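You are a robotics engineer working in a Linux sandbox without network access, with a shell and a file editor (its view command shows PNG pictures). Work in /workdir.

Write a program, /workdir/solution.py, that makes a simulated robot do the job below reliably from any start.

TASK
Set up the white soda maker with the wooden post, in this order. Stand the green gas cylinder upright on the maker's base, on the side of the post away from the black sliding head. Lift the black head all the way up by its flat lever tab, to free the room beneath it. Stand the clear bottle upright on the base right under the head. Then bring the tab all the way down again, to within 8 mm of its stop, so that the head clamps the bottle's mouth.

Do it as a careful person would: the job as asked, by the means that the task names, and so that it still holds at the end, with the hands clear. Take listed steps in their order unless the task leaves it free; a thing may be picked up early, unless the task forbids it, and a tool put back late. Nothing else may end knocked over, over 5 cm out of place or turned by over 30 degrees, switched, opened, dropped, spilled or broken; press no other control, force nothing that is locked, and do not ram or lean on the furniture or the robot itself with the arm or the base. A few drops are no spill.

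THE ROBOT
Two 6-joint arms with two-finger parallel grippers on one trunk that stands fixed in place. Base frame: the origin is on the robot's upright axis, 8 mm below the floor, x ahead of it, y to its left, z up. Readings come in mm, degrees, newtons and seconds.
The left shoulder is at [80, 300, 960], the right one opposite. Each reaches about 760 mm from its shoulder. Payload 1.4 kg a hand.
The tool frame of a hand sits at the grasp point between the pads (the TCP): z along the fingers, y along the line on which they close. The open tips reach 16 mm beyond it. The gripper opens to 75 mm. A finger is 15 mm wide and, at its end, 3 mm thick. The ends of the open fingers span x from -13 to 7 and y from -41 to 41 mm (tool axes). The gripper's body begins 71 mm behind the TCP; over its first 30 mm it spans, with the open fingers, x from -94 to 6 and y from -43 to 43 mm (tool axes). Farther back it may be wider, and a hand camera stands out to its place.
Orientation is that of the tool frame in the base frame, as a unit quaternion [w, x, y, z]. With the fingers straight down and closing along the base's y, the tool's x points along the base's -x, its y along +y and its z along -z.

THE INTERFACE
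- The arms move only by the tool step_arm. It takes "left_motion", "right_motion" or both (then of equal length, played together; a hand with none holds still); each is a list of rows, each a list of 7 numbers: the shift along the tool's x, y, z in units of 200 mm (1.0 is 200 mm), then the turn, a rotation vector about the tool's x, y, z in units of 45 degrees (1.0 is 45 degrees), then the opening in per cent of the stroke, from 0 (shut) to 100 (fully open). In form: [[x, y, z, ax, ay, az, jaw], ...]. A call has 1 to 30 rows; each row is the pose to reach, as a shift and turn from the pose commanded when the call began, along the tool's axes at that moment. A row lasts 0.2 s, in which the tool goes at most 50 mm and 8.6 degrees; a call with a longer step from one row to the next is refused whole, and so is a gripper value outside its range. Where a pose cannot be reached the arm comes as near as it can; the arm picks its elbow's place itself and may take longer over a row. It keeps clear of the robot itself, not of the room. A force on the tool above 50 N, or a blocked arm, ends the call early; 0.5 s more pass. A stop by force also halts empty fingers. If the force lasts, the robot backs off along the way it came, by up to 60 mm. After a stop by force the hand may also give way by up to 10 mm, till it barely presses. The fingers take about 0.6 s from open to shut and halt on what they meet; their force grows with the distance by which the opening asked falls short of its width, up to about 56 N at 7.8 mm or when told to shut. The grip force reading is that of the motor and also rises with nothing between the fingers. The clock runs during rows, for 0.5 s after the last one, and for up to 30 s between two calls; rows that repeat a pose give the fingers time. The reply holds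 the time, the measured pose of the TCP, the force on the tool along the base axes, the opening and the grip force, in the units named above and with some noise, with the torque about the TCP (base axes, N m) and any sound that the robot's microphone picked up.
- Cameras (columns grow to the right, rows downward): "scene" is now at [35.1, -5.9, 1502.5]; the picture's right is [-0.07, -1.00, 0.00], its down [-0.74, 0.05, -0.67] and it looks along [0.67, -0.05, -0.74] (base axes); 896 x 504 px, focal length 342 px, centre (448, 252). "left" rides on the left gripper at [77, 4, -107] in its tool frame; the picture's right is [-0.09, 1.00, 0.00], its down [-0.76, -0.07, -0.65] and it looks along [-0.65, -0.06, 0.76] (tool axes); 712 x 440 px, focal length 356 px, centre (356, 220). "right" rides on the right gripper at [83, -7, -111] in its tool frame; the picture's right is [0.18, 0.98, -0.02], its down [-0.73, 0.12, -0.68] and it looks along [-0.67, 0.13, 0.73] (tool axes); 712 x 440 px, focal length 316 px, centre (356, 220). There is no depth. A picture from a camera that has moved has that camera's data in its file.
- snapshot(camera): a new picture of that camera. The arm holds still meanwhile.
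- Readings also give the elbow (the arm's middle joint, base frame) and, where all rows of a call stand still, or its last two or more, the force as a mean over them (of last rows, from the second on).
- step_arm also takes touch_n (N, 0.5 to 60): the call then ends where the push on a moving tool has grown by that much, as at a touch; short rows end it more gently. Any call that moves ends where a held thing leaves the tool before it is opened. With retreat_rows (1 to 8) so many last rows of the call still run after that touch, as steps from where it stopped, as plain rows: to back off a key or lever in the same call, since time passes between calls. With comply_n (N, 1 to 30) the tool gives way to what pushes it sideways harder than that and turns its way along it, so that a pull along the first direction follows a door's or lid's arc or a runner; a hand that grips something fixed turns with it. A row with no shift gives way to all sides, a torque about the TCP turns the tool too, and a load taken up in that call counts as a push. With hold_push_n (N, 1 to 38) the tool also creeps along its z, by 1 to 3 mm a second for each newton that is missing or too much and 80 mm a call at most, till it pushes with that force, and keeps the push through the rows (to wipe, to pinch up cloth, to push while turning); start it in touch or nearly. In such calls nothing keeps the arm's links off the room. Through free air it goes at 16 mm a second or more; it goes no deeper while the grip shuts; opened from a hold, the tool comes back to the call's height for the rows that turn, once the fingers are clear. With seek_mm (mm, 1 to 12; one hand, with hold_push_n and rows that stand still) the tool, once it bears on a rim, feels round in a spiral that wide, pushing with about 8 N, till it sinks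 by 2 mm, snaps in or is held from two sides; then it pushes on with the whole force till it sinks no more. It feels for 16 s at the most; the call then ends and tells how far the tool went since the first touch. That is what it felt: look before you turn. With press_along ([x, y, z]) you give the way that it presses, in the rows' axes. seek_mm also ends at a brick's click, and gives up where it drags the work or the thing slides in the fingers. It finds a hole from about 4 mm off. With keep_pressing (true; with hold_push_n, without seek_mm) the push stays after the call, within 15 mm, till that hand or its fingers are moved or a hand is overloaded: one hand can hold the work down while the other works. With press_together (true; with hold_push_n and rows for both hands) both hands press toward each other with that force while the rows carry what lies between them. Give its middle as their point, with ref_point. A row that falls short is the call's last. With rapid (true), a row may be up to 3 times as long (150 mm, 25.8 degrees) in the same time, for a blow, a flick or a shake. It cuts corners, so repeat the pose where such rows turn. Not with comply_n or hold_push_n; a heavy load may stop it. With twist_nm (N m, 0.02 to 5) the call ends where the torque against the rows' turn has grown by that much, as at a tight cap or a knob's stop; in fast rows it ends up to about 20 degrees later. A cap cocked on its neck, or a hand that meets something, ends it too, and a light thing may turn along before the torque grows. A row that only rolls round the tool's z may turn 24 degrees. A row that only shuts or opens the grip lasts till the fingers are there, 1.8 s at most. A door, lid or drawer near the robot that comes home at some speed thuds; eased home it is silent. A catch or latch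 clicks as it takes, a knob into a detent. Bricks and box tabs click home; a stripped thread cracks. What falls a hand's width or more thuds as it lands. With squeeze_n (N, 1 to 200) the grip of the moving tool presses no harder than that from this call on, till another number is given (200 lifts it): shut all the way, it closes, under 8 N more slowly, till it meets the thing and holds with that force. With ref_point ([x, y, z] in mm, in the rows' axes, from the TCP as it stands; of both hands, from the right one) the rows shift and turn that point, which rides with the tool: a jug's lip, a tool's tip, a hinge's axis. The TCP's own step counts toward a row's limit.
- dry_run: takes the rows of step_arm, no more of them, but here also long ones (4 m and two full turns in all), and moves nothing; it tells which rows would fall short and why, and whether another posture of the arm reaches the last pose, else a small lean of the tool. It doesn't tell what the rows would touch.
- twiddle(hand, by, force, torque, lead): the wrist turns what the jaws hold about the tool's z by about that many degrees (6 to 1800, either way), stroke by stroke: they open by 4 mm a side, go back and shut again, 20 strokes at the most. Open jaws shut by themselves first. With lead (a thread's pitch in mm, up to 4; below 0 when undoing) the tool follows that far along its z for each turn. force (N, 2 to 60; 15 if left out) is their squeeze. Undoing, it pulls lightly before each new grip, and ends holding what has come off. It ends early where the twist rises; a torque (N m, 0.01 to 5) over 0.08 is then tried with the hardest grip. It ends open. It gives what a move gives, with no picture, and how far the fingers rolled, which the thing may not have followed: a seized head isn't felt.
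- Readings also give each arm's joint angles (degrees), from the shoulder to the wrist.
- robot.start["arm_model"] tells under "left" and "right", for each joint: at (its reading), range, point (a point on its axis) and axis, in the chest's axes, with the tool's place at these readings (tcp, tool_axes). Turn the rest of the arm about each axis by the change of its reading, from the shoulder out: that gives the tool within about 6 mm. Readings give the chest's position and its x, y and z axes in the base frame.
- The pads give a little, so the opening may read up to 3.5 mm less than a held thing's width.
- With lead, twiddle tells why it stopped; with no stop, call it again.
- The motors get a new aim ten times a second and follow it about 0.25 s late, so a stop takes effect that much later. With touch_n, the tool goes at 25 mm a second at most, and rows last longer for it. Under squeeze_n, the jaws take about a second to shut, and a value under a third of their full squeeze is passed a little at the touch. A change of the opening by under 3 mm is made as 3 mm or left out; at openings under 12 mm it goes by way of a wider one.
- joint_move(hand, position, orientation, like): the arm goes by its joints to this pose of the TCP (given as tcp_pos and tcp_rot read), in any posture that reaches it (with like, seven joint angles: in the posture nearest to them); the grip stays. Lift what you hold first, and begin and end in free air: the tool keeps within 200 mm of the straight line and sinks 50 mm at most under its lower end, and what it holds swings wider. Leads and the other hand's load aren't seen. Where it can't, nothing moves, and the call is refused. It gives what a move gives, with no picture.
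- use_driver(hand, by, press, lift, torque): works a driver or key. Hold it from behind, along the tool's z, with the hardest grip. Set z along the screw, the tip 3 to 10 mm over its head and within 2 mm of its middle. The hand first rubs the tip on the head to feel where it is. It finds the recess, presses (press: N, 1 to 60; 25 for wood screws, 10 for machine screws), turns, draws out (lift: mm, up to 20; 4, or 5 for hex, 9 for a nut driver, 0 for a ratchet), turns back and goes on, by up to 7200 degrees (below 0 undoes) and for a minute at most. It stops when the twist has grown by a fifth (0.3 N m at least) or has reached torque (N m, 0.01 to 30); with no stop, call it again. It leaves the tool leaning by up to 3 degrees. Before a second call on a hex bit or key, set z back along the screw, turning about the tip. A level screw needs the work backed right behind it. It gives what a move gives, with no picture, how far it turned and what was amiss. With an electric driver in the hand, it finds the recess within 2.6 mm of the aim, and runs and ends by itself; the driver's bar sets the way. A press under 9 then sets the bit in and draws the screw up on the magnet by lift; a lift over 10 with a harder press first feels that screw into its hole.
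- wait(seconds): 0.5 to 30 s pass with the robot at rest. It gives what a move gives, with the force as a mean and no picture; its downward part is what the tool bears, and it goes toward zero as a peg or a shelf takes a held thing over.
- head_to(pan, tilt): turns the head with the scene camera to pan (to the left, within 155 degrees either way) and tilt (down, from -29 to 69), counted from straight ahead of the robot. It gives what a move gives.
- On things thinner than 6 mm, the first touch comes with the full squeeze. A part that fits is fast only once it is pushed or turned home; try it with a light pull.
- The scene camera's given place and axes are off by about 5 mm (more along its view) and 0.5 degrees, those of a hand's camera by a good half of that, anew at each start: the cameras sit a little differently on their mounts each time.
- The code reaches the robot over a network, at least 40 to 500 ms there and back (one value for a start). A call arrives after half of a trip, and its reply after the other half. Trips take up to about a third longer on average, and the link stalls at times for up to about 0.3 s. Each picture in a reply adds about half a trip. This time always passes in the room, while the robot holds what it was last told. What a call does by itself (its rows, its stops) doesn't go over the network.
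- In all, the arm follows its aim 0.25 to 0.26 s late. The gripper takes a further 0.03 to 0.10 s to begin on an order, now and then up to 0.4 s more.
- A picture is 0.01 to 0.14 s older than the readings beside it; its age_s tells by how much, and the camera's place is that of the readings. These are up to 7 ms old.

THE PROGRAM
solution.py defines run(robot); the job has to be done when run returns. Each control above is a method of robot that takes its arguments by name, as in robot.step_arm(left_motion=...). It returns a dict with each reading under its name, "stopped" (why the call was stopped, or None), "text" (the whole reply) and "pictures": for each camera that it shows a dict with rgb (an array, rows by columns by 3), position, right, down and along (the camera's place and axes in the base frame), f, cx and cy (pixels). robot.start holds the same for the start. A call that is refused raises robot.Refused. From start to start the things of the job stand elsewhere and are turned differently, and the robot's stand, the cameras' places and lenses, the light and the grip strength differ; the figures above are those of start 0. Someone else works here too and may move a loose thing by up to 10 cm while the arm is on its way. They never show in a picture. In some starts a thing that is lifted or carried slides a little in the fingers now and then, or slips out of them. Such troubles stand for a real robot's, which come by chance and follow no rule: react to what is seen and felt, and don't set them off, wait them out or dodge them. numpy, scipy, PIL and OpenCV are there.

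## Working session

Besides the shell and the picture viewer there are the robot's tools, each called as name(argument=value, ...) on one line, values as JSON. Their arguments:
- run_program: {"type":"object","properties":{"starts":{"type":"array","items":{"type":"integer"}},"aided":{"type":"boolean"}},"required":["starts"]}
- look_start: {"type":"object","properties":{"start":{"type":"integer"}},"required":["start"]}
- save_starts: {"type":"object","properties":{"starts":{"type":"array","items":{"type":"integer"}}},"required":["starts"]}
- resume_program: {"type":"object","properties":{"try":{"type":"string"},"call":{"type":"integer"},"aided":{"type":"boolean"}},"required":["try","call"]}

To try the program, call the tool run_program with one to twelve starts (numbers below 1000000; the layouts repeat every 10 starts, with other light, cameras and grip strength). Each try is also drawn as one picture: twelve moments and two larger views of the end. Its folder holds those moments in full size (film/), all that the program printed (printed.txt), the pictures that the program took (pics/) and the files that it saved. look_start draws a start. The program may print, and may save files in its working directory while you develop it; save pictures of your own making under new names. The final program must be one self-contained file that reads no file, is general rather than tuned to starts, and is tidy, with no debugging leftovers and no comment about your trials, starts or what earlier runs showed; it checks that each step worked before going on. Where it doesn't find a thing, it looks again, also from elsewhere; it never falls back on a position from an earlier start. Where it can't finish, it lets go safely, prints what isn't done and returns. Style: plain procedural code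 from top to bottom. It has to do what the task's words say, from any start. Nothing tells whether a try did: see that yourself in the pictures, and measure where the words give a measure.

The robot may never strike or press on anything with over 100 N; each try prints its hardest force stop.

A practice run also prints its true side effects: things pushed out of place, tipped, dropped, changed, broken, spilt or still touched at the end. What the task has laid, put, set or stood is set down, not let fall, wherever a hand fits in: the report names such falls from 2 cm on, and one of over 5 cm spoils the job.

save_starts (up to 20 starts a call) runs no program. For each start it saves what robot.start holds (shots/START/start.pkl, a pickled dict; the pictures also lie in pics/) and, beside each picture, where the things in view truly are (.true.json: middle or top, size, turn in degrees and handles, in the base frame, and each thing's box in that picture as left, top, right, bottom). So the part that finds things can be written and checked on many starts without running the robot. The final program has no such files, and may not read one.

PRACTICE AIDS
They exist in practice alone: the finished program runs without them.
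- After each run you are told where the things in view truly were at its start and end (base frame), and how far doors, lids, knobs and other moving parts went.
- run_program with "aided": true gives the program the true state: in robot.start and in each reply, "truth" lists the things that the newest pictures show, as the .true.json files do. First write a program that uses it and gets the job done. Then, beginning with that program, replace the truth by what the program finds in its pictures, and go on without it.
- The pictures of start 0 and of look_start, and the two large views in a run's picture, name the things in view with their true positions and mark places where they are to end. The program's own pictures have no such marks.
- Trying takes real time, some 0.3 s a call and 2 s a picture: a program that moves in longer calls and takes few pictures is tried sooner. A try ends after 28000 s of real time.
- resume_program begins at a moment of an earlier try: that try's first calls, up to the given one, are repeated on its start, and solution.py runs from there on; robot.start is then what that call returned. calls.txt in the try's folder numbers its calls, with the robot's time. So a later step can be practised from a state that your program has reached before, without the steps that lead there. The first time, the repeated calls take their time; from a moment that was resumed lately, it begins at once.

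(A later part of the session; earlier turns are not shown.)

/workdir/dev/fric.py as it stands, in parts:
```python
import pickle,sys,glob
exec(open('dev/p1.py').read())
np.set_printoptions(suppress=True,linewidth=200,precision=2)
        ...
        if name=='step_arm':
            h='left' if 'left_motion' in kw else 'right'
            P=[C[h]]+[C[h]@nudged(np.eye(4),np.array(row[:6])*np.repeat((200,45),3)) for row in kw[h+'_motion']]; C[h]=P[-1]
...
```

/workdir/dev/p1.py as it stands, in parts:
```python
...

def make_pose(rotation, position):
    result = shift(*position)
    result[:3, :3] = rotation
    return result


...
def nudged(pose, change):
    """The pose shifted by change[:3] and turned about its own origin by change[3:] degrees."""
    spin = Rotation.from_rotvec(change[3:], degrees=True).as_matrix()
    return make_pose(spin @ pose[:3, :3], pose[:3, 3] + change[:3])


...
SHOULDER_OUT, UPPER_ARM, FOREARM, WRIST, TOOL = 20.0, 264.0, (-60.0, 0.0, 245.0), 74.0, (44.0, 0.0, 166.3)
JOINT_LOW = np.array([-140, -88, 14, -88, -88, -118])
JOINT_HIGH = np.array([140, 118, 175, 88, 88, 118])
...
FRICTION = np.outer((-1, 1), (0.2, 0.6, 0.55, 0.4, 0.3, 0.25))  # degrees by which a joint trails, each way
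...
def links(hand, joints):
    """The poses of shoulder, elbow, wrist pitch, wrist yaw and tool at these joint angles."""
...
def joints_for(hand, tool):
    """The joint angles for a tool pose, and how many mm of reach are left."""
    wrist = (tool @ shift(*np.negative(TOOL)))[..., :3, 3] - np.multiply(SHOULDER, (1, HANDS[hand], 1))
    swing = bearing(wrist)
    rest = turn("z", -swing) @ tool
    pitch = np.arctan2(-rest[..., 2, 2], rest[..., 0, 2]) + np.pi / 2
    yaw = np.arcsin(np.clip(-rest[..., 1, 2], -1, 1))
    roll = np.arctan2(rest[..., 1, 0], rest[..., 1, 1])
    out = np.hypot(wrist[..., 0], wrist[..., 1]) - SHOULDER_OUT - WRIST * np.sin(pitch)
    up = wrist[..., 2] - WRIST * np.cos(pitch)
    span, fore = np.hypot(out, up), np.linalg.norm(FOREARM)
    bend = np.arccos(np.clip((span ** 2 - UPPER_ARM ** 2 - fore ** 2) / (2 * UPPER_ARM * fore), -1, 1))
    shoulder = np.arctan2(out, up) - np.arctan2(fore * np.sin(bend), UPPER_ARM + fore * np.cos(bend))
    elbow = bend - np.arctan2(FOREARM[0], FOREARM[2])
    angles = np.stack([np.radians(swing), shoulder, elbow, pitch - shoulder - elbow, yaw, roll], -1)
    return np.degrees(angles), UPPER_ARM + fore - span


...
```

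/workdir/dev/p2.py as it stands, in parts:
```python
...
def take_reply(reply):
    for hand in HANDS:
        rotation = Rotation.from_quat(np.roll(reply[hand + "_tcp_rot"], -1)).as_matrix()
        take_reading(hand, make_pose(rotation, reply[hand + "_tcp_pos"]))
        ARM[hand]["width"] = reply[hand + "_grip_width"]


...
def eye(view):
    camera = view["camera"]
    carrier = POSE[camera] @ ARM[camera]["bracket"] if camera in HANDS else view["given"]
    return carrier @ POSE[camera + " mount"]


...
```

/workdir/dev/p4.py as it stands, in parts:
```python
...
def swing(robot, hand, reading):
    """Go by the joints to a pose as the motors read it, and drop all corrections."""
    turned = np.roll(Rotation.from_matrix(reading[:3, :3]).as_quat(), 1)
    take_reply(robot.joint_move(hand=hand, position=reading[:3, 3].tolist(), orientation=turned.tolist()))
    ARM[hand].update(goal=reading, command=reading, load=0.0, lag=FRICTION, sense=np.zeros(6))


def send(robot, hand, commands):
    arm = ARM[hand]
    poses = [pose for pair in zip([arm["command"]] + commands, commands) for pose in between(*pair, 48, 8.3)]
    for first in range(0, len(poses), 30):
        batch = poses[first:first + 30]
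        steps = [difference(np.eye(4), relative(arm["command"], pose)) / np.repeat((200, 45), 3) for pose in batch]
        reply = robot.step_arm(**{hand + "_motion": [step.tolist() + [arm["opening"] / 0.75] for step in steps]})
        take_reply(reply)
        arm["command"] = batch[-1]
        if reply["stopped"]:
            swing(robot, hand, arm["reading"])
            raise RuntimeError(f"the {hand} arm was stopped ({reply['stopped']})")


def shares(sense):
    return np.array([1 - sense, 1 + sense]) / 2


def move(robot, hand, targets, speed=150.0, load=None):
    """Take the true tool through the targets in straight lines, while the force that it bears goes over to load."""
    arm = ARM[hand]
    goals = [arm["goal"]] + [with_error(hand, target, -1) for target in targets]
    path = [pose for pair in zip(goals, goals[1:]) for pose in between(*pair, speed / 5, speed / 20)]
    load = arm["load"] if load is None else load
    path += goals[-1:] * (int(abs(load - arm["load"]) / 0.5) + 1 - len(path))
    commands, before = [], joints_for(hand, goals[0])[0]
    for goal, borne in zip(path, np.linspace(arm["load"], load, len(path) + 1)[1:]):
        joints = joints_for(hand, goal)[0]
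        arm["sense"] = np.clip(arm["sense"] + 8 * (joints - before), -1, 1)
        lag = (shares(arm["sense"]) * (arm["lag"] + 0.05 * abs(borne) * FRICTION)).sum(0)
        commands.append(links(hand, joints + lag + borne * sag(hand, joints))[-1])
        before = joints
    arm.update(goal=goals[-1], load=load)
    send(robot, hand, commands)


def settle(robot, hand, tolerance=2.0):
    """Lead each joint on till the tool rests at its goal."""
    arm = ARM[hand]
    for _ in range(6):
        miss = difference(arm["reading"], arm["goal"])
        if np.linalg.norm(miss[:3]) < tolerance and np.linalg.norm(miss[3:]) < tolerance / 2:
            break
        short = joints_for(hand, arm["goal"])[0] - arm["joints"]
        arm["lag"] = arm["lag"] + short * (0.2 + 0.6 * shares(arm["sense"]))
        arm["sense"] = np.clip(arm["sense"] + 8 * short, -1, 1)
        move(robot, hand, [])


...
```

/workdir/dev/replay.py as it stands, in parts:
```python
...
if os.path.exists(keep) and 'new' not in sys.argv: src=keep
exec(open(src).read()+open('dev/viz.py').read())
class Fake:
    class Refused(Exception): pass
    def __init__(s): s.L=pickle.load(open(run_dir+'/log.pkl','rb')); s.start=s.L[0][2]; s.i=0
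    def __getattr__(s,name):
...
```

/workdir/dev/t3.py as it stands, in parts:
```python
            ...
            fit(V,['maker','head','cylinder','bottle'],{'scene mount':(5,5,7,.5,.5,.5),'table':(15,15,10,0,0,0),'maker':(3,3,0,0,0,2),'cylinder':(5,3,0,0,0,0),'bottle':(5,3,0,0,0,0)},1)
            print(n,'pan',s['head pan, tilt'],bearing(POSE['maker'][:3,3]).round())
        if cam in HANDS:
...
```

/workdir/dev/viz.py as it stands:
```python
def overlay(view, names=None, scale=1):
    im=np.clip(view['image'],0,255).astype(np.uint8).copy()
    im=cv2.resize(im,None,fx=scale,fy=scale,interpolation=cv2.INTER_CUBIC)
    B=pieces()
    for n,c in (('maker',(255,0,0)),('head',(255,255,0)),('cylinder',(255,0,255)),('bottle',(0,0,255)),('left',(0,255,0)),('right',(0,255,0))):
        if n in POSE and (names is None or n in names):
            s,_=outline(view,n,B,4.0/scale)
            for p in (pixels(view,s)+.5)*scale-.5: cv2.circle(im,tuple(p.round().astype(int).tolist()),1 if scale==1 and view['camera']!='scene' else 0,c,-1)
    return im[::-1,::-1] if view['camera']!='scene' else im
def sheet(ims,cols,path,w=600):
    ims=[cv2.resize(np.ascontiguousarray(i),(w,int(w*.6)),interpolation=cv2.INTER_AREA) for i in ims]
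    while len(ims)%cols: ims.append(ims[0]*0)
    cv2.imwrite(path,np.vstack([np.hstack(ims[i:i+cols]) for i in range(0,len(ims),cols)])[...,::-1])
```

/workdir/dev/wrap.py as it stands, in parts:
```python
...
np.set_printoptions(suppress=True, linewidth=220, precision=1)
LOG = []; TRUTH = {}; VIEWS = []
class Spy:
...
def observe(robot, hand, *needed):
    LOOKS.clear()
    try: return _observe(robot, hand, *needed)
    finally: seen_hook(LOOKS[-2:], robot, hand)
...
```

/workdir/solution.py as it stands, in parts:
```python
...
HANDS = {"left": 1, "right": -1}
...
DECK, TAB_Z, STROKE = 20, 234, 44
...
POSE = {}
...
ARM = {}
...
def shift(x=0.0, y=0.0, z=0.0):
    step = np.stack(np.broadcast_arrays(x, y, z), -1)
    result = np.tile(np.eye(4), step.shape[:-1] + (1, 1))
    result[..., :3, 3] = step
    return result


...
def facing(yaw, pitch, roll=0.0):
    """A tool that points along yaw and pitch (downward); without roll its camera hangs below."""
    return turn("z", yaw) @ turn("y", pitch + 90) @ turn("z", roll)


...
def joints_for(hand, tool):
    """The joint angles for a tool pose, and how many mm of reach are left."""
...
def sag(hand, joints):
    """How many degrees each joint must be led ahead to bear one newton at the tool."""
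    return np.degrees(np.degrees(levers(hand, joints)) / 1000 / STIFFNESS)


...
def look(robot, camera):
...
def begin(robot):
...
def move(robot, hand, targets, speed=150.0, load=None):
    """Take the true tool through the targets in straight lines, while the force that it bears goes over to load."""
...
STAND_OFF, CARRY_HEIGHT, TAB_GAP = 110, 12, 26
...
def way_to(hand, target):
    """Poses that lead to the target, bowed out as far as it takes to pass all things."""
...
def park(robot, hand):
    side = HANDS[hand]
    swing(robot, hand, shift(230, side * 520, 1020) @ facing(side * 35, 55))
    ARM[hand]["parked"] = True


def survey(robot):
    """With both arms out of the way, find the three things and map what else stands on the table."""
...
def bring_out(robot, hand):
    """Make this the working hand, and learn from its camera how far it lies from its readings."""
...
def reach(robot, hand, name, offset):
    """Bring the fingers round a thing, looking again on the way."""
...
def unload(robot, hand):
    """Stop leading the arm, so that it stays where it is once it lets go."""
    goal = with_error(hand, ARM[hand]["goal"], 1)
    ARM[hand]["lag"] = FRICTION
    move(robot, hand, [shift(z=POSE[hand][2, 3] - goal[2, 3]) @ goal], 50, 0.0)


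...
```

View /workdir/runs/008_start10/film.png

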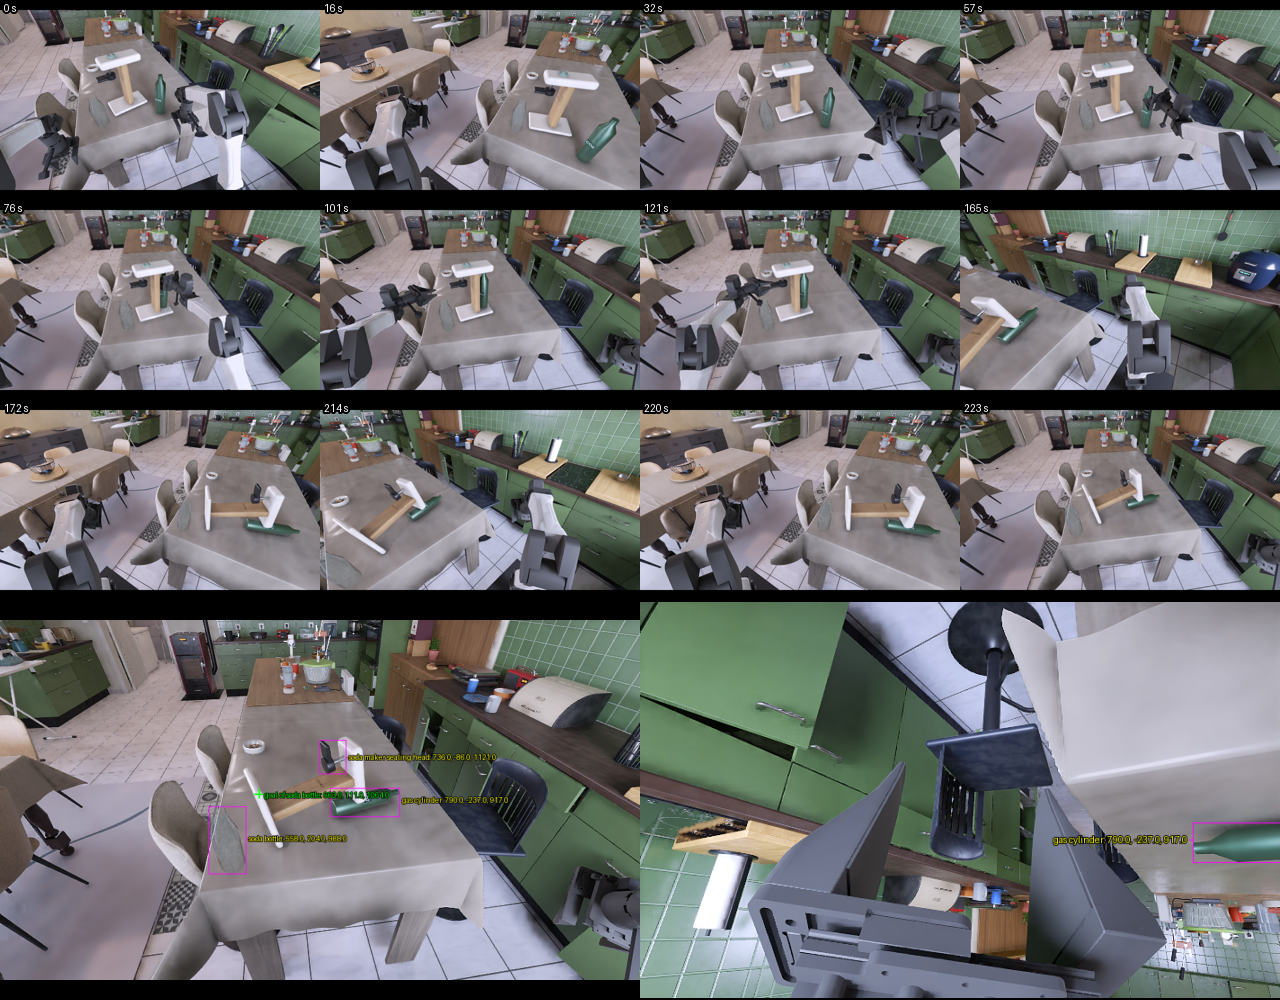

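```bash
cd /workdir && python3 - <<'E'
s=open('dev/wrap.py').read()
s=s.replace("LOG = []; TRUTH","import builtins\nOUT = open('dbg.txt', 'w') if 'REPLAY' not in globals() else None\ndef print(*a, **k): builtins.print(*a, **k, file=OUT, flush=True)\nLOG = []; TRUTH")
open('dev/wrap.py','w').write(s)
s=open('dev/replay.py').read()
s=s.replace("exec(open(src)","REPLAY=1\nexec(open(src)")
open('dev/replay.py','w').write(s)
E
cat > dev/e5.py <<'E'

def run(robot):
    begin(robot)
    for hand in HANDS:
        move(robot, hand, [shift(-127, 0, 35) @ POSE[hand]])
        park(robot, hand)
    survey(robot)
    bring_out(robot,'right'); ARM['right']['opening']=0.
    T=shift(-42,70,DECK)@facing(8,32,90)@shift(z=-16)
    move(robot,'right',way_to('right',POSE['maker']@shift(-20,0,40)@T)); observe(robot,'right')
    move(robot,'right',[POSE['maker']@T],50)
    ARM['right']['parked']=True; bring_out(robot,'left'); ARM['left']['opening']=TAB_GAP
    reach(robot,'left','head',shift(-6,124,TAB_Z)@facing(-82,0,-90))
    p0=POSE['right'][:3,3]
    for f in (4,8,12,15):
        move(robot,'right',[],load=-f); print('press',f,POSE['right'][:3,3]-p0,robot.last['right_wrist_force'],joints_for('right',ARM['right']['command'])[0]-ARM['right']['joints'])
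    h='left'; G=POSE[h]; print('q',ARM[h]['joints'],'sag',sag(h,ARM[h]['joints'])*10); r0=ARM[h]['reading'][:3,3]; up=0; f=0; gain=0
    for k in range(30):
        f+=1.5*(gain<3)
        move(robot,h,[shift(z=12+up)@G],load=f); look(robot,'scene'); t=TRUTH['soda maker sealing head']; gain=44-t['now']-up; up=44-t['now']
        print('lift',f,ARM[h]['reading'][:3,3]-r0,robot.last['left_wrist_force'],(joints_for(h,ARM[h]['command'])[0]-ARM[h]['joints'])[1:4],'up %.1f'%up,t['centre'])
        if up>41 or t['centre'][2]-up>TRUTH['gas cylinder']['foot_top_z'][0]+234+6: break
    unload(robot,h); unload(robot,'right')
E
cat > dev/mk.sh <<'E'
cd /workdir
python3 - "$@" <<'P'
import sys
s='\n\n\n'.join(open(f'dev/p{i}.py').read().strip('\n') for i in range(1,7))+'\n'
for a in sys.argv[1:]:
    if a.endswith('.py'): s+=open(a).read()
if 'final' not in sys.argv: s+=open('dev/wrap.py').read()
open('solution.py','w').write(s); compile(s,'s','exec')
import glob
n=max(int(d[5:8]) for d in glob.glob('runs/*'))+1; open(f'dev/kept/{n:03d}.py','w').write(s)
P
E
bash dev/mk.sh dev/e5.py
```

```text
(no output)
```

run_program(starts=[10,20,30], aided=true)

```text
start 10: the program ran to its end; ended at 83 s after 58 calls; force stops 0; side effects: soda maker bottle tipped; soda maker is still touched; soda maker bottle was dropped, not set down; picture: runs/009_start10/film.png
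truly, at the start (base frame, mm): gas cylinder middle [581.0, -206.0, 1021.0], turned 48.0 degrees; soda maker gas cylinder bay top [740.0, -89.0, 908.0], turned -163.0 degrees; soda maker sealing head middle [698.0, 54.0, 1122.0], slid to 44.0 (shut 0.0, open 44.0); soda bottle middle [593.0, 137.0, 988.0], turned 102.0 degrees; soda maker bottle stand top [703.0, 36.0, 908.0], turned -163.0 degrees
truly, at the end (base frame, mm): gas cylinder middle [581.0, -206.0, 1021.0], turned 48.0 degrees; soda maker gas cylinder bay top [733.0, -65.0, 908.0], turned -151.0 degrees; soda maker sealing head middle [661.0, 65.0, 1122.0], slid to 43.7 (shut 0.0, open 44.0); soda bottle middle [498.0, 412.0, 43.0], turned 91.0 degrees; soda maker bottle stand top [670.0, 48.0, 908.0], turned -151.0 degrees; soda maker middle [699.0, -4.0, 1056.0], turned -151.0 degrees; soda maker gas button middle [685.0, 22.0, 1228.0], slid to -0.0 (shut 0.0, open 6.0)
truly, parts that move: soda maker sealing head slides from 0 (shut) to 44 (open) mm: 44 at the start, 43.7 to 44 on the way, 43.7 at the end; soda maker gas button slides from 0 (shut) to 6 (open) mm: -0 at the start, -0 to -0 on the way, -0 at the end

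start 20: the program ran to its end; ended at 95 s after 56 calls; force stops 1, the hardest at 61 N; side effects: soda maker bottle tipped; soda maker is still touched; picture: runs/009_start20/film.png
truly, at the start (base frame, mm): gas cylinder middle [581.0, -206.0, 1021.0], turned 48.0 degrees; soda maker gas cylinder bay top [740.0, -89.0, 908.0], turned -163.0 degrees; soda maker sealing head middle [698.0, 54.0, 1122.0], slid to 44.0 (shut 0.0, open 44.0); soda bottle middle [593.0, 137.0, 988.0], turned 102.0 degrees; soda maker bottle stand top [703.0, 36.0, 908.0], turned -163.0 degrees
truly, at the end (base frame, mm): gas cylinder middle [581.0, -206.0, 1021.0], turned 48.0 degrees; soda maker sealing head middle [698.0, 54.0, 1122.0], slid to 44.0 (shut 0.0, open 44.0); soda maker bottle stand top [703.0, 36.0, 908.0], turned -163.0 degrees; soda maker middle [721.0, -22.0, 1056.0], turned -163.0 degrees; soda maker gas button middle [712.0, 7.0, 1228.0], slid to -0.0 (shut 0.0, open 6.0)
truly, parts that move: soda maker sealing head slides from 0 (shut) to 44 (open) mm: 44 at the start, 44 to 44 on the way, 44 at the end; soda maker gas button slides from 0 (shut) to 6 (open) mm: -0 at the start, -0 to -0 on the way, -0 at the end

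start 30: the program ran to its end; ended at 164 s after 112 calls; force stops 0; side effects: soda maker bottle tipped; soda maker is still touched; picture: runs/009_start30/film.png
truly, at the start (base frame, mm): gas cylinder middle [581.0, -206.0, 1021.0], turned 48.0 degrees; soda maker gas cylinder bay top [740.0, -89.0, 908.0], turned -163.0 degrees; soda maker sealing head middle [698.0, 54.0, 1122.0], slid to 44.0 (shut 0.0, open 44.0); soda bottle middle [593.0, 137.0, 988.0], turned 102.0 degrees; soda maker bottle stand top [703.0, 36.0, 908.0], turned -163.0 degrees
truly, at the end (base frame, mm): gas cylinder middle [581.0, -206.0, 1021.0], turned 48.0 degrees; soda maker sealing head middle [698.0, 54.0, 1122.0], slid to 44.0 (shut 0.0, open 44.0); soda bottle middle [316.0, 719.0, 43.0], turned -99.0 degrees; soda maker bottle stand top [703.0, 36.0, 908.0], turned -163.0 degrees; soda maker middle [721.0, -21.0, 1056.0], turned -163.0 degrees; soda maker gas button middle [712.0, 7.0, 1228.0], slid to -0.0 (shut 0.0, open 6.0)
truly, parts that move: soda maker sealing head slides from 0 (shut) to 44 (open) mm: 44 at the start, 42.9 to 44 on the way, 44 at the end; soda maker gas button slides from 0 (shut) to 6 (open) mm: -0 at the start, -0 to -0 on the way, -0 at the end
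```

```bash
cd /workdir && for s in 10 20 30; do grep -v " obs \|way_to\|survey" runs/009_start$s/dbg.txt | cut -c1-130 | tr -s ' '; done
```

```text
47 SOUND thud, thud
press 4 [0.1 0.2 0.1] [-1.9, 0.0, 5.4] [-0.4 2.8 1.1 4.3 0.7 -0.6]
press 8 [-0.7 0.7 -0.1] [-3.6, -1.2, 8.4] [-0.5 4.6 2.2 9.3 1.3 -1.4]
press 12 [-1.3 1.1 -1.3] [-5.7, -1.9, 12.9] [-0.5 6.2 3.5 14. 1.8 -2.2]
press 15 [-1.8 1.1 -1.2] [-5.5, -1.3, 14.7] [-0.5 7.6 4.3 17.7 2.5 -2.8]
q [ -4.2 5. 172.1 -86.9 62. -89.5] sag [ 0. -1.5 -1.3 -6.5 0. -2.5]
lift 1.5 [399.2 -28.1 111.9] [-8.3, 1.9, -1.7] [-42.9 93.2 -49.1] up 0.3 [660.0, 65.0, 1122.0]
lift 3.0 [399.7 -27.7 114.2] [-3.0, 0.4, 0.2] [-43.6 61.5 -17.6] up 0.3 [660.0, 65.0, 1122.0]
57 STOPPED stopped in row 5 (left hand): the arm was blocked (hand on something outside); the commanded pose is now the measured o
le "solution.py", line 1064, in run
 move(robot,h,[shift(z=12+up)@G],load=f); look(robot,'scene'); t=TRUTH['soda maker sealing head']; gain=44-t['now']-up; up=44-t
 ~~~~^^^^^^^^^^^^^^^^^^^^^^^^^^^^^^^^^^^
 File "solution.py", line 605, in move
 send(robot, hand, commands)
 ~~~~^^^^^^^^^^^^^^^^^^^^^^^
 File "solution.py", line 583, in send
 raise RuntimeError(f"the {hand} arm was stopped ({reply['stopped']})")
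RuntimeError: the left arm was stopped (stopped in row 5 (left hand): the arm was blocked (hand on something outside); the command

39 SOUND thud, thud
press 4 [ 0.7 1.7 -0.2] [-3.3, -1.0, 5.6] [-0.1 2.7 0.9 4.6 0.5 -0.7]
press 8 [0.6 1.2 0. ] [-1.1, -1.4, 9.4] [-0.1 4.5 2.6 8.5 1. -1.5]
press 12 [-0.6 1.5 -1.5] [-5.6, -2.3, 13.0] [-0.1 6.2 3.7 13.2 1.7 -2.3]
press 15 [-1.2 2. -1.1] [-2.9, -1.7, 16.6] [-0.2 7.6 4.6 16.7 2.2 -2.8]
q [ -3.2 38. 47.6 0.4 61.8 -89.6] sag [ 0. -3.7 -2.5 -6.5 -0.7 -2.5]
lift 1.5 [ -15.3 16.7 -296.2] [3.4, -0.1, 14.0] [ 13.2 34.2 -13.7] up 0.0 [698.0, 54.0, 1122.0]
55 STOPPED stopped in row 5 (left hand): the force on the tool passed its limit at 61 N (the readings are from after the stop); th
 move(robot,h,[shift(z=12+up)@G],load=f); look(robot,'scene'); t=TRUTH['soda maker sealing head']; gain=44-t['now']-up; up=44-t['
 ~~~~^^^^^^^^^^^^^^^^^^^^^^^^^^^^^^^^^^^
 File "solution.py", line 605, in move
 send(robot, hand, commands)
 ~~~~^^^^^^^^^^^^^^^^^^^^^^^
 File "solution.py", line 583, in send
 raise RuntimeError(f"the {hand} arm was stopped ({reply['stopped']})")
RuntimeError: the left arm was stopped (stopped in row 5 (left hand): the force on the tool passed its limit at 61 N (the readings

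43 SOUND thud
press 4 [-0. 0.5 -0.2] [-6.3, -2.7, 5.9] [-0.2 3.1 1. 4.9 0.4 -0.7]
press 8 [-0.4 0.1 -0.4] [-6.9, -2.4, 10.6] [-0. 4.7 2.7 9.1 1.6 -1.5]
press 12 [-1.5 0.6 -1.3] [-7.4, -3.9, 14.0] [-0.1 6.5 3.8 14. 2.2 -2.2]
press 15 [-2.5 1. -1.6] [-2.8, -1.4, 16.9] [-0.2 8. 4.3 18.2 2.6 -2.8]
q [ -3.6 23.1 115.1 -48.9 60.7 -88.8] sag [ 0. -3.1 -2.3 -6.7 -0.1 -2.5]
lift 1.5 [72.5 -5. 43.3] [8.4, -0.4, 0.1] [-1.1 0.6 -0.3] up 1.1 [698.0, 54.0, 1123.0]
lift 3.0 [ 24. -2.8 309.6] [-5.0, 0.0, -3.8] [ 0.6 -1.3 0.2] up 1.1 [698.0, 54.0, 1123.0]
lift 4.5 [-38.6 1.1 381. ] [7.3, 2.1, 5.7] [ 0.4 -1.2 0.7] up 1.0 [698.0, 54.0, 1123.0]
lift 6.0 [-85. 4.4 417.8] [3.0, 1.8, 2.0] [ 1.5 -3.2 1.2] up 1.0 [698.0, 54.0, 1123.0]
lift 7.5 [-153.8 9.1 456. ] [-2.0, -1.6, -1.8] [ 3.3 -7. 3.1] up 1.0 [698.0, 54.0, 1123.0]
lift 9.0 [-188.6 11.4 469.5] [1.6, 1.3, 0.5] [-0.1 -0.4 -0.5] up 0.9 [698.0, 54.0, 1123.0]
lift 10.5 [-202.3 11.7 473.5] [1.3, 2.4, 0.0] [-1. 2. -1.6] up 0.9 [698.0, 54.0, 1123.0]
lift 12.0 [-207.9 12.1 473.4] [0.5, 2.2, 1.2] [ 0.9 -2.9 0.7] up 0.9 [698.0, 54.0, 1123.0]
lift 13.5 [-222.9 13.2 477.4] [1.5, 1.2, -1.9] [-1.6 2.8 -1.3] up 0.9 [698.0, 54.0, 1123.0]
lift 15.0 [-232.3 14.5 479.7] [2.7, 1.3, 0.7] [-0.5 0.4 -0.6] up 0.8 [698.0, 54.0, 1123.0]
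lift 16.5 [-246.8 15.6 480.3] [1.0, -0.8, 1.1] [ 1.8 -4.1 2.4] up 0.8 [698.0, 54.0, 1123.0]
lift 18.0 [-256.9 15.4 483.1] [1.8, 1.4, 0.6] [ 0.7 -1.7 0.6] up 0.8 [698.0, 54.0, 1123.0]
lift 19.5 [-262.6 15.9 484.5] [1.0, 1.7, -0.1] [ 0.1 -1.1 -0.7] up 0.7 [698.0, 54.0, 1123.0]
lift 21.0 [-276.1 16.9 485.8] [0.9, 1.3, 0.2] [-0.8 1.1 -0.9] up 0.7 [698.0, 54.0, 1123.0]
lift 22.5 [-290.6 17.8 487.7] [-2.2, -0.7, -2.8] [-2.1 4.4 -2.4] up 0.7 [698.0, 54.0, 1123.0]
lift 24.0 [-302.5 19.2 488.8] [-0.5, 1.4, 1.1] [-0.9 1.7 -0.8] up 0.6 [698.0, 54.0, 1123.0]
lift 25.5 [-312.7 19.8 488.8] [1.7, 2.1, 2.8] [ 0.9 -1.9 0.4] up 0.6 [698.0, 54.0, 1123.0]
lift 27.0 [-324.5 21.3 490.5] [-0.2, 0.7, -1.0] [-1.1 2.2 -1.2] up 0.6 [698.0, 54.0, 1123.0]
lift 28.5 [-334.4 22.4 489.5] [1.5, 0.2, 1.6] [ 1. -2.3 0.9] up 0.5 [698.0, 54.0, 1123.0]
lift 30.0 [-346.3 22.9 489.5] [0.3, -0.3, -0.4] [ 0. -0.1 -0.2] up 0.5 [698.0, 54.0, 1123.0]
lift 31.5 [-357.9 24.5 489.7] [1.0, 0.7, 2.2] [-0.1 0.3 -0.4] up 0.5 [698.0, 54.0, 1123.0]
lift 33.0 [-369.6 25.2 488.7] [0.7, 0.7, 0.3] [ 0.1 -0.1 -0.3] up 0.4 [698.0, 54.0, 1122.0]
lift 34.5 [-381.1 26.3 487.8] [-0.8, -0.1, -3.0] [ 0.1 -0. -0.2] up 0.4 [698.0, 54.0, 1122.0]
lift 36.0 [-389.6 27.4 487.5] [1.9, 0.9, 1.1] [-0.3 0.4 -0.9] up 0.4 [698.0, 54.0, 1122.0]
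lift 37.5 [-401.5 29.4 484.8] [0.0, -0.3, -0.7] [-1.2 2.1 -0.4] up 0.3 [698.0, 54.0, 1122.0]
lift 39.0 [-411.7 30. 483.7] [-1.3, -0.7, -1.8] [-0.3 0.5 -0.5] up 0.3 [698.0, 54.0, 1122.0]
lift 40.5 [-423.8 31. 482.3] [0.4, 0.1, -2.2] [ 0.3 -0.6 -0.5] up 0.3 [698.0, 54.0, 1122.0]
lift 42.0 [-435.1 32.5 479.1] [-0.7, 1.1, -0.6] [ 0.8 -1.5 0.1] up 0.2 [698.0, 54.0, 1122.0]
lift 43.5 [-446. 34.8 477.2] [0.8, 0.9, 1.0] [-0.2 0.5 -0.2] up 0.2 [698.0, 54.0, 1122.0]
lift 45.0 [-457.9 36.5 474.4] [0.1, 1.1, 0.5] [-0.2 0.6 -0.1] up 0.2 [698.0, 54.0, 1122.0]
```

```bash
cd /workdir && cat > dev/cmdlog.py <<'E'
import pickle,sys,glob
exec(open('dev/p1.py').read())
np.set_printoptions(suppress=True,linewidth=200,precision=1)
def pose(r,h): return make_pose(Rotation.from_quat(np.roll(r[h+'_tcp_rot'],-1)).as_matrix(),r[h+'_tcp_pos'])
L=pickle.load(open(sys.argv[1]+'/log.pkl','rb')); C={h:pose(L[0][2],h) for h in HANDS}; a,b=map(int,sys.argv[2:4])
for n,(name,kw,r) in enumerate(L):
    if isinstance(r,str): continue
    if name=='joint_move': h=kw['hand']; C[h]=make_pose(Rotation.from_quat(np.roll(kw['orientation'],-1)).as_matrix(),kw['position'])
    if name=='step_arm':
        h='left' if 'left_motion' in kw else 'right'
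        P=[C[h]]+[C[h]@nudged(np.eye(4),np.array(row[:6])*np.repeat((200,45),3)) for row in kw[h+'_motion']]; C[h]=P[-1]
        qc,re=joints_for(h,np.array(P)); qm=joints_for(h,pose(r,h))[0]
        odd=[l for l in r['text'].split('\n') if not l.startswith(('left_','right_','chest','head pan','time_s','left joints allow','right joints allow'))]
        if a<=n<=b: print(n,h[0],len(P)-1,'reach %.0f'%re.min(),'qc',qc[-1].round(),'lag',qc[-1]-qm,odd)
E
python3 dev/cmdlog.py runs/009_start30 26 42 | cut -c1-330; grep "way_to" runs/009_start30/dbg.txt
```

```text
27 l 17 reach 32 qc [  6.  50.  55. -16.  71. -89.] lag [-0.2  0.9 -1.3  1.1 -0.1  0.4] []
30 l 4 reach 23 qc [  1.  54.  48. -14.  66. -90.] lag [-0.3  0.7 -0.5  0.5 -0.1  0.2] []
33 l 5 reach 1 qc [ -4.  69.  20.  -1.  60. -90.] lag [-0.3  0.1  0.8 -1.  -0.5 -0.2] []
36 l 1 reach 0 qc [ -4.  72.  14.   3.  61. -89.] lag [-0.   3.1 -5.7  3.5  0.3  0.3] []
37 l 1 reach 0 qc [ -4.  69.  19.   1.  61. -89.] lag [-0.1 -0.7  1.5 -0.4  0.2  0.3] []
38 l 1 reach 1 qc [ -4.  67.  23.  -1.  60. -89.] lag [-0.1  0.3 -1.4  1.6  0.1  0.4] []
39 l 1 reach 2 qc [ -4.  63.  31.  -5.  61. -88.] lag [ 0.   0.1 -1.1  0.8  0.7  0. ] []
40 l 1 reach 6 qc [ -3.  56.  45. -12.  61. -89.] lag [ 0.  -0.4  0.1  0.1  1.  -0.3] []
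41 l 1 reach 19 qc [ -4.  44.  70. -25.  61. -89.] lag [-0.  -0.  -0.7  0.4  0.8  0.2] []
42 l 3 reach 61 qc [ -4.  22. 116. -50.  61. -89.] lag [-0.1 -1.   1.1 -0.9  0.2 -0. ] []
    way_to 0.85 [-69.  79.  17.]
    way_to 0.10 [-20. -13.   0.]
```

```bash
cd /workdir && python3 - <<'E'
s=open('dev/p1.py').read()
s=s.replace("(2 * UPPER_ARM * fore), -1, 1))","(2 * UPPER_ARM * fore), -1, 0.99))")
s=s.replace("JOINT_LOW = np.array([-140, -88, 14,","JOINT_LOW = np.array([-140, -88, 16,")
open('dev/p1.py','w').write(s)
s=open('dev/p4.py').read()
s=s.replace('''        commands.append(links(hand, joints + lag + borne * sag(hand, joints))[-1])
''','''        commands.append(links(hand, np.clip(joints + lag + borne * sag(hand, joints), JOINT_LOW, JOINT_HIGH))[-1])
''')
s=s.replace('''arm["lag"] = arm["lag"] + short * (0.2 + 0.6 * shares(arm["sense"]))''','''arm["lag"] = np.clip(arm["lag"] + short * (0.2 + 0.6 * shares(arm["sense"])), FRICTION - 1.5, FRICTION + 1.5)''')
open('dev/p4.py','w').write(s)
E
sed -i 's/facing(-82,0,-90)/facing(-70,0,-90)/; s/range(30)/range(22)/' dev/e5.py; bash dev/mk.sh dev/e5.py
```

```text
(no output)
```

run_program(starts=[10,20,30], aided=true)

```text
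start 10: the program ran to its end; ended at 114 s after 76 calls; force stops 0; side effects: soda maker is still touched; soda maker head is still touched; picture: runs/010_start10/film.png
truly, at the start (base frame, mm): gas cylinder middle [581.0, -206.0, 1021.0], turned 48.0 degrees; soda maker gas cylinder bay top [740.0, -89.0, 908.0], turned -163.0 degrees; soda maker sealing head middle [698.0, 54.0, 1122.0], slid to 44.0 (shut 0.0, open 44.0); soda bottle middle [593.0, 137.0, 988.0], turned 102.0 degrees; soda maker bottle stand top [703.0, 36.0, 908.0], turned -163.0 degrees
truly, at the end (base frame, mm): gas cylinder middle [581.0, -206.0, 1021.0], turned 48.0 degrees; soda maker sealing head middle [702.0, 54.0, 1166.0], slid to 0.0 (shut 0.0, open 44.0); soda bottle middle [593.0, 137.0, 988.0], turned 102.0 degrees; soda maker bottle stand top [707.0, 36.0, 908.0], turned -164.0 degrees; soda maker gas button middle [716.0, 7.0, 1228.0], slid to -0.0 (shut 0.0, open 6.0); soda maker middle [724.0, -22.0, 1056.0], turned -164.0 degrees
truly, parts that move: soda maker sealing head slides from 0 (shut) to 44 (open) mm: 44 at the start, -0 to 44 on the way, 0 at the end; soda maker gas button slides from 0 (shut) to 6 (open) mm: -0 at the start, -0 to -0 on the way, -0 at the end

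start 20: the program ran to its end; ended at 110 s after 79 calls; force stops 0; side effects: soda maker is still touched; soda maker head is still touched; picture: runs/010_start20/film.png
truly, at the start (base frame, mm): gas cylinder middle [581.0, -206.0, 1021.0], turned 48.0 degrees; soda maker gas cylinder bay top [740.0, -89.0, 908.0], turned -163.0 degrees; soda maker sealing head middle [698.0, 54.0, 1122.0], slid to 44.0 (shut 0.0, open 44.0); soda bottle middle [593.0, 137.0, 988.0], turned 102.0 degrees; soda maker bottle stand top [703.0, 36.0, 908.0], turned -163.0 degrees
truly, at the end (base frame, mm): gas cylinder middle [581.0, -206.0, 1021.0], turned 48.0 degrees; soda maker sealing head middle [700.0, 55.0, 1162.0], slid to 4.1 (shut 0.0, open 44.0); soda bottle middle [593.0, 137.0, 988.0], turned 102.0 degrees; soda maker bottle stand top [705.0, 36.0, 908.0], turned -164.0 degrees; soda maker gas button middle [714.0, 7.0, 1228.0], slid to -0.0 (shut 0.0, open 6.0); soda maker middle [722.0, -21.0, 1056.0], turned -164.0 degrees
truly, parts that move: soda maker sealing head slides from 0 (shut) to 44 (open) mm: 44 at the start, 4.1 to 44 on the way, 4.1 at the end; soda maker gas button slides from 0 (shut) to 6 (open) mm: -0 at the start, -0 to -0 on the way, -0 at the end

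start 30: the program ran to its end; ended at 109 s after 70 calls; force stops 0; side effects: soda maker is still touched; picture: runs/010_start30/film.png
truly, at the start (base frame, mm): gas cylinder middle [581.0, -206.0, 1021.0], turned 48.0 degrees; soda maker gas cylinder bay top [740.0, -89.0, 908.0], turned -163.0 degrees; soda maker sealing head middle [698.0, 54.0, 1122.0], slid to 44.0 (shut 0.0, open 44.0); soda bottle middle [593.0, 137.0, 988.0], turned 102.0 degrees; soda maker bottle stand top [703.0, 36.0, 908.0], turned -163.0 degrees
truly, at the end (base frame, mm): gas cylinder middle [581.0, -206.0, 1021.0], turned 48.0 degrees; soda maker sealing head middle [699.0, 54.0, 1166.0], slid to 0.1 (shut 0.0, open 44.0); soda bottle middle [593.0, 137.0, 988.0], turned 102.0 degrees; soda maker bottle stand top [704.0, 36.0, 908.0], turned -164.0 degrees; soda maker gas button middle [712.0, 7.0, 1228.0], slid to -0.0 (shut 0.0, open 6.0); soda maker middle [721.0, -22.0, 1056.0], turned -164.0 degrees
truly, parts that move: soda maker sealing head slides from 0 (shut) to 44 (open) mm: 44 at the start, -0 to 44 on the way, 0.1 at the end; soda maker gas button slides from 0 (shut) to 6 (open) mm: -0 at the start, -0 to -0 on the way, -0 at the end
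```

```bash
cd /workdir && for s in 10 20 30; do echo $s; grep "^lift\|^q\|STOP\|SOUND" runs/010_start$s/dbg.txt | cut -c1-130 | tr -s ' ' | sed 's/\.0,/,/g'; done
```

```text
10
q [ -4.5 54.6 47.1 -13.5 49.7 -89.9] sag [ 0. -4.4 -2.9 -8.5 -0.3 -2.5]
lift 1.5 [ 0.1 -0.2 6.7] [-5.6, 0, -1.8] [-0.6 -0.5 -1.8] up 0.4 [699, 55, 1123.0]
lift 3.0 [-0.1 -0.3 7.5] [-7.6, 0.9, -4.7] [-0.9 -1.6 -2.9] up 0.4 [699, 55, 1123.0]
lift 4.5 [ 0. -0.8 8.3] [-6, 1.6, -6.2] [-1.7 -2. -3.8] up 0.5 [699, 55, 1123.0]
lift 6.0 [ 0.1 -0.5 9.3] [-3.9, 0.6, -7.4] [-2.2 -2.6 -5.5] up 0.5 [699, 55, 1123.0]
lift 7.5 [ 0.2 -0.9 10.3] [8.2, 0.1, -5.7] [-3.1 -2.5 -7.4] up 0.5 [700, 55, 1123.0]
lift 9.0 [ 0.2 -0.7 10.6] [-3.7, 0.9, -9.1] [-3.7 -3.3 -8.6] up 0.6 [700, 55, 1123.0]
lift 10.5 [ 0.4 -0.9 11.7] [-5, 1.2, -11.8] [ -4.2 -3.7 -10.2] up 0.6 [700, 55, 1123.0]
lift 12.0 [ 0.3 -0.5 13.1] [9.9, -0.4, -9.8] [ -4.9 -4.2 -11.3] up 0.7 [700, 55, 1123.0]
lift 13.5 [ 0.6 -0.6 13. ] [-14.5, 1.1, -16.9] [ -5.8 -4.2 -12.8] up 0.7 [701, 54, 1123.0]
lift 15.0 [ 0.5 -0.8 13.8] [0.1, -0.1, -13.7] [ -6.2 -5.3 -13.3] up 0.8 [701, 54, 1123.0]
lift 16.5 [ 0.2 -0.8 14.9] [-7.2, 0.9, -18.3] [ -6.7 -6.1 -14.2] up 0.9 [701, 54, 1123.0]
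lift 18.0 [ 0.5 -0.9 15.5] [-6.3, 0.6, -20.1] [ -7.4 -6.3 -15.9] up 1.0 [701, 54, 1123.0]
lift 19.5 [ 0.6 -0.8 18.4] [-10.4, 1.1, -21.5] [ -8.2 -6.1 -17.6] up 2.8 [701, 54, 1125.0]
lift 21.0 [ 0.7 -0.9 20.8] [-1.3, 1.5, -21.0] [ -8.8 -7. -16.4] up 4.7 [701, 54, 1127.0]
lift 22.5 [-1.2 -0.1 42.5] [13.8, -0.7, -17.1] [ -9.1 -5.3 -17.9] up 26.8 [701, 54, 1149.0]
lift 22.5 [ 0.2 -1. 60.1] [-16.6, 0.6, -25.0] [ -9.8 -4.1 -19.6] up 44.0 [702, 54, 1167.0]
20
q [ -5. 53.6 48.7 -14.2 48.6 -89.5] sag [ 0. -4.4 -2.9 -8.6 -0.3 -2.5]
lift 1.5 [ 0.4 -0.3 7. ] [-3.5, -0.4, -2.8] [-0.2 -1.1 -2.1] up 0.5 [698, 54, 1123.0]
lift 3.0 [ 0.9 -0.2 7.7] [-1.5, -0.9, -3.8] [-1.4 -0.7 -3.9] up 0.5 [698, 54, 1123.0]
lift 4.5 [0.5 0.3 8.3] [-9.4, 1.4, -7.3] [-1.7 -1.7 -5. ] up 0.6 [698, 54, 1123.0]
lift 6.0 [ 0.4 0.4 14.3] [4.8, 0.3, -5.3] [-2.3 -1.9 -5.6] up 5.9 [698, 54, 1128.0]
lift 6.0 [ 0.2 0.7 21. ] [-12.3, -0.2, -9.4] [-2.2 -2.2 -4.6] up 13.3 [698, 54, 1135.0]
lift 6.0 [ 0. 1.4 32.7] [-14.8, 0.2, -8.8] [-1.8 -2.5 -4. ] up 25.5 [698, 54, 1148.0]
lift 6.0 [ 0. 1.5 44.8] [-15, 1.5, -2.3] [-1.6 -2.7 -4.4] up 37.5 [698, 54, 1160.0]
lift 6.0 [ 0.4 0.8 45.4] [-14.2, 2.1, -4.4] [-2.3 -2.8 -5.5] up 37.6 [698, 54, 1160.0]
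lift 7.5 [ 0.2 -0.3 47. ] [6.7, 0, -5.4] [-3.9 -1.1 -7.5] up 37.8 [698, 54, 1160.0]
lift 9.0 [ 0.3 -0.1 46.9] [-12.7, 1.2, -10.5] [-4.7 -1.1 -9.6] up 37.9 [698, 54, 1160.0]
lift 10.5 [ 0.1 -0.5 47.7] [-10.9, 1.9, -13.1] [ -5.5 -1.2 -11.2] up 38.0 [698, 54, 1160.0]
lift 12.0 [ 0.3 0. 48. ] [-16.4, 1.5, -16.2] [ -5.5 -3.5 -10.7] up 38.2 [698, 54, 1160.0]
lift 13.5 [ 0.2 -0.1 49.5] [-4.9, 1.7, -15.7] [ -6.4 -3.3 -12.1] up 38.3 [699, 54, 1160.0]
lift 15.0 [ 0.7 -0.2 50. ] [2.1, 2.2, -13.6] [ -7.5 -2.9 -13.8] up 38.4 [699, 54, 1160.0]
lift 16.5 [ 1.4 0. 50.7] [-6.5, 0.6, -16.7] [ -9.7 0. -17.5] up 38.6 [699, 54, 1161.0]
lift 18.0 [ 1.4 0.2 52.2] [-0.8, 1.4, -16.9] [-10.4 0. -19.2] up 38.7 [699, 54, 1161.0]
lift 19.5 [ 1.8 0.1 52.3] [-2.8, 0.3, -16.9] [-11.3 0. -20.8] up 38.7 [699, 54, 1161.0]
78 STOPPED stopped in row 4 (left hand): the arm was blocked (hand on something outside); the commanded pose is now the measured o
30
q [ -4.5 51.5 52.1 -14.7 48.2 -88.2] sag [ 0. -4.4 -2.9 -8.7 -0.2 -2.5]
lift 1.5 [-0.1 0.9 6.4] [-9.6, -0.2, -4.4] [ 0.2 -1.9 -1.6] up 0.0 [698, 54, 1122.0]
lift 3.0 [0.2 0.3 7.2] [-7.2, 0.2, -4.2] [-1.1 -1. -4.1] up 0.0 [698, 54, 1122.0]
lift 4.5 [0. 1.1 8.8] [13.6, -0.5, -1.9] [-1.6 -2. -4.5] up 0.1 [698, 54, 1122.0]
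lift 6.0 [0. 0.9 9.1] [-1.9, -0.4, -7.2] [-2.2 -2.5 -6.1] up 0.1 [698, 54, 1122.0]
lift 7.5 [0.2 0.8 9.5] [-10.7, 0.9, -9.8] [-2.9 -3.1 -7.4] up 0.2 [698, 54, 1122.0]
lift 9.0 [-0.1 0.9 10.1] [-10.4, 0.7, -12.4] [-3.4 -3.7 -8.8] up 0.2 [698, 54, 1122.0]
lift 10.5 [ 0. 1. 11.2] [-2.6, -0.8, -9.5] [ -4. -4.2 -10. ] up 0.3 [698, 54, 1122.0]
lift 12.0 [ 0. 0.5 12.2] [-1.2, 0.1, -11.7] [ -4.8 -4.4 -11.3] up 0.4 [698, 54, 1122.0]
lift 13.5 [-0.1 1.2 13.3] [-2.2, 0.1, -14.0] [ -5.3 -5.2 -12.4] up 0.6 [698, 54, 1123.0]
lift 15.0 [-0.5 0.8 19.4] [11.7, -0.6, -12.5] [ -5.8 -5.3 -13.2] up 5.9 [698, 54, 1128.0]
lift 15.0 [-0.6 1.3 26.4] [3.7, -0.1, -14.5] [ -5.7 -5.6 -11.5] up 13.6 [698, 54, 1136.0]
lift 15.0 [-0.9 1.8 39.7] [6.7, -1.2, -11.8] [ -5.4 -5.2 -11.6] up 27.3 [698, 54, 1149.0]
lift 15.0 [-0.5 1.6 55.4] [-24.1, 1.3, -20.1] [ -5.4 -4.5 -12.4] up 44.0 [698, 54, 1166.0]
```

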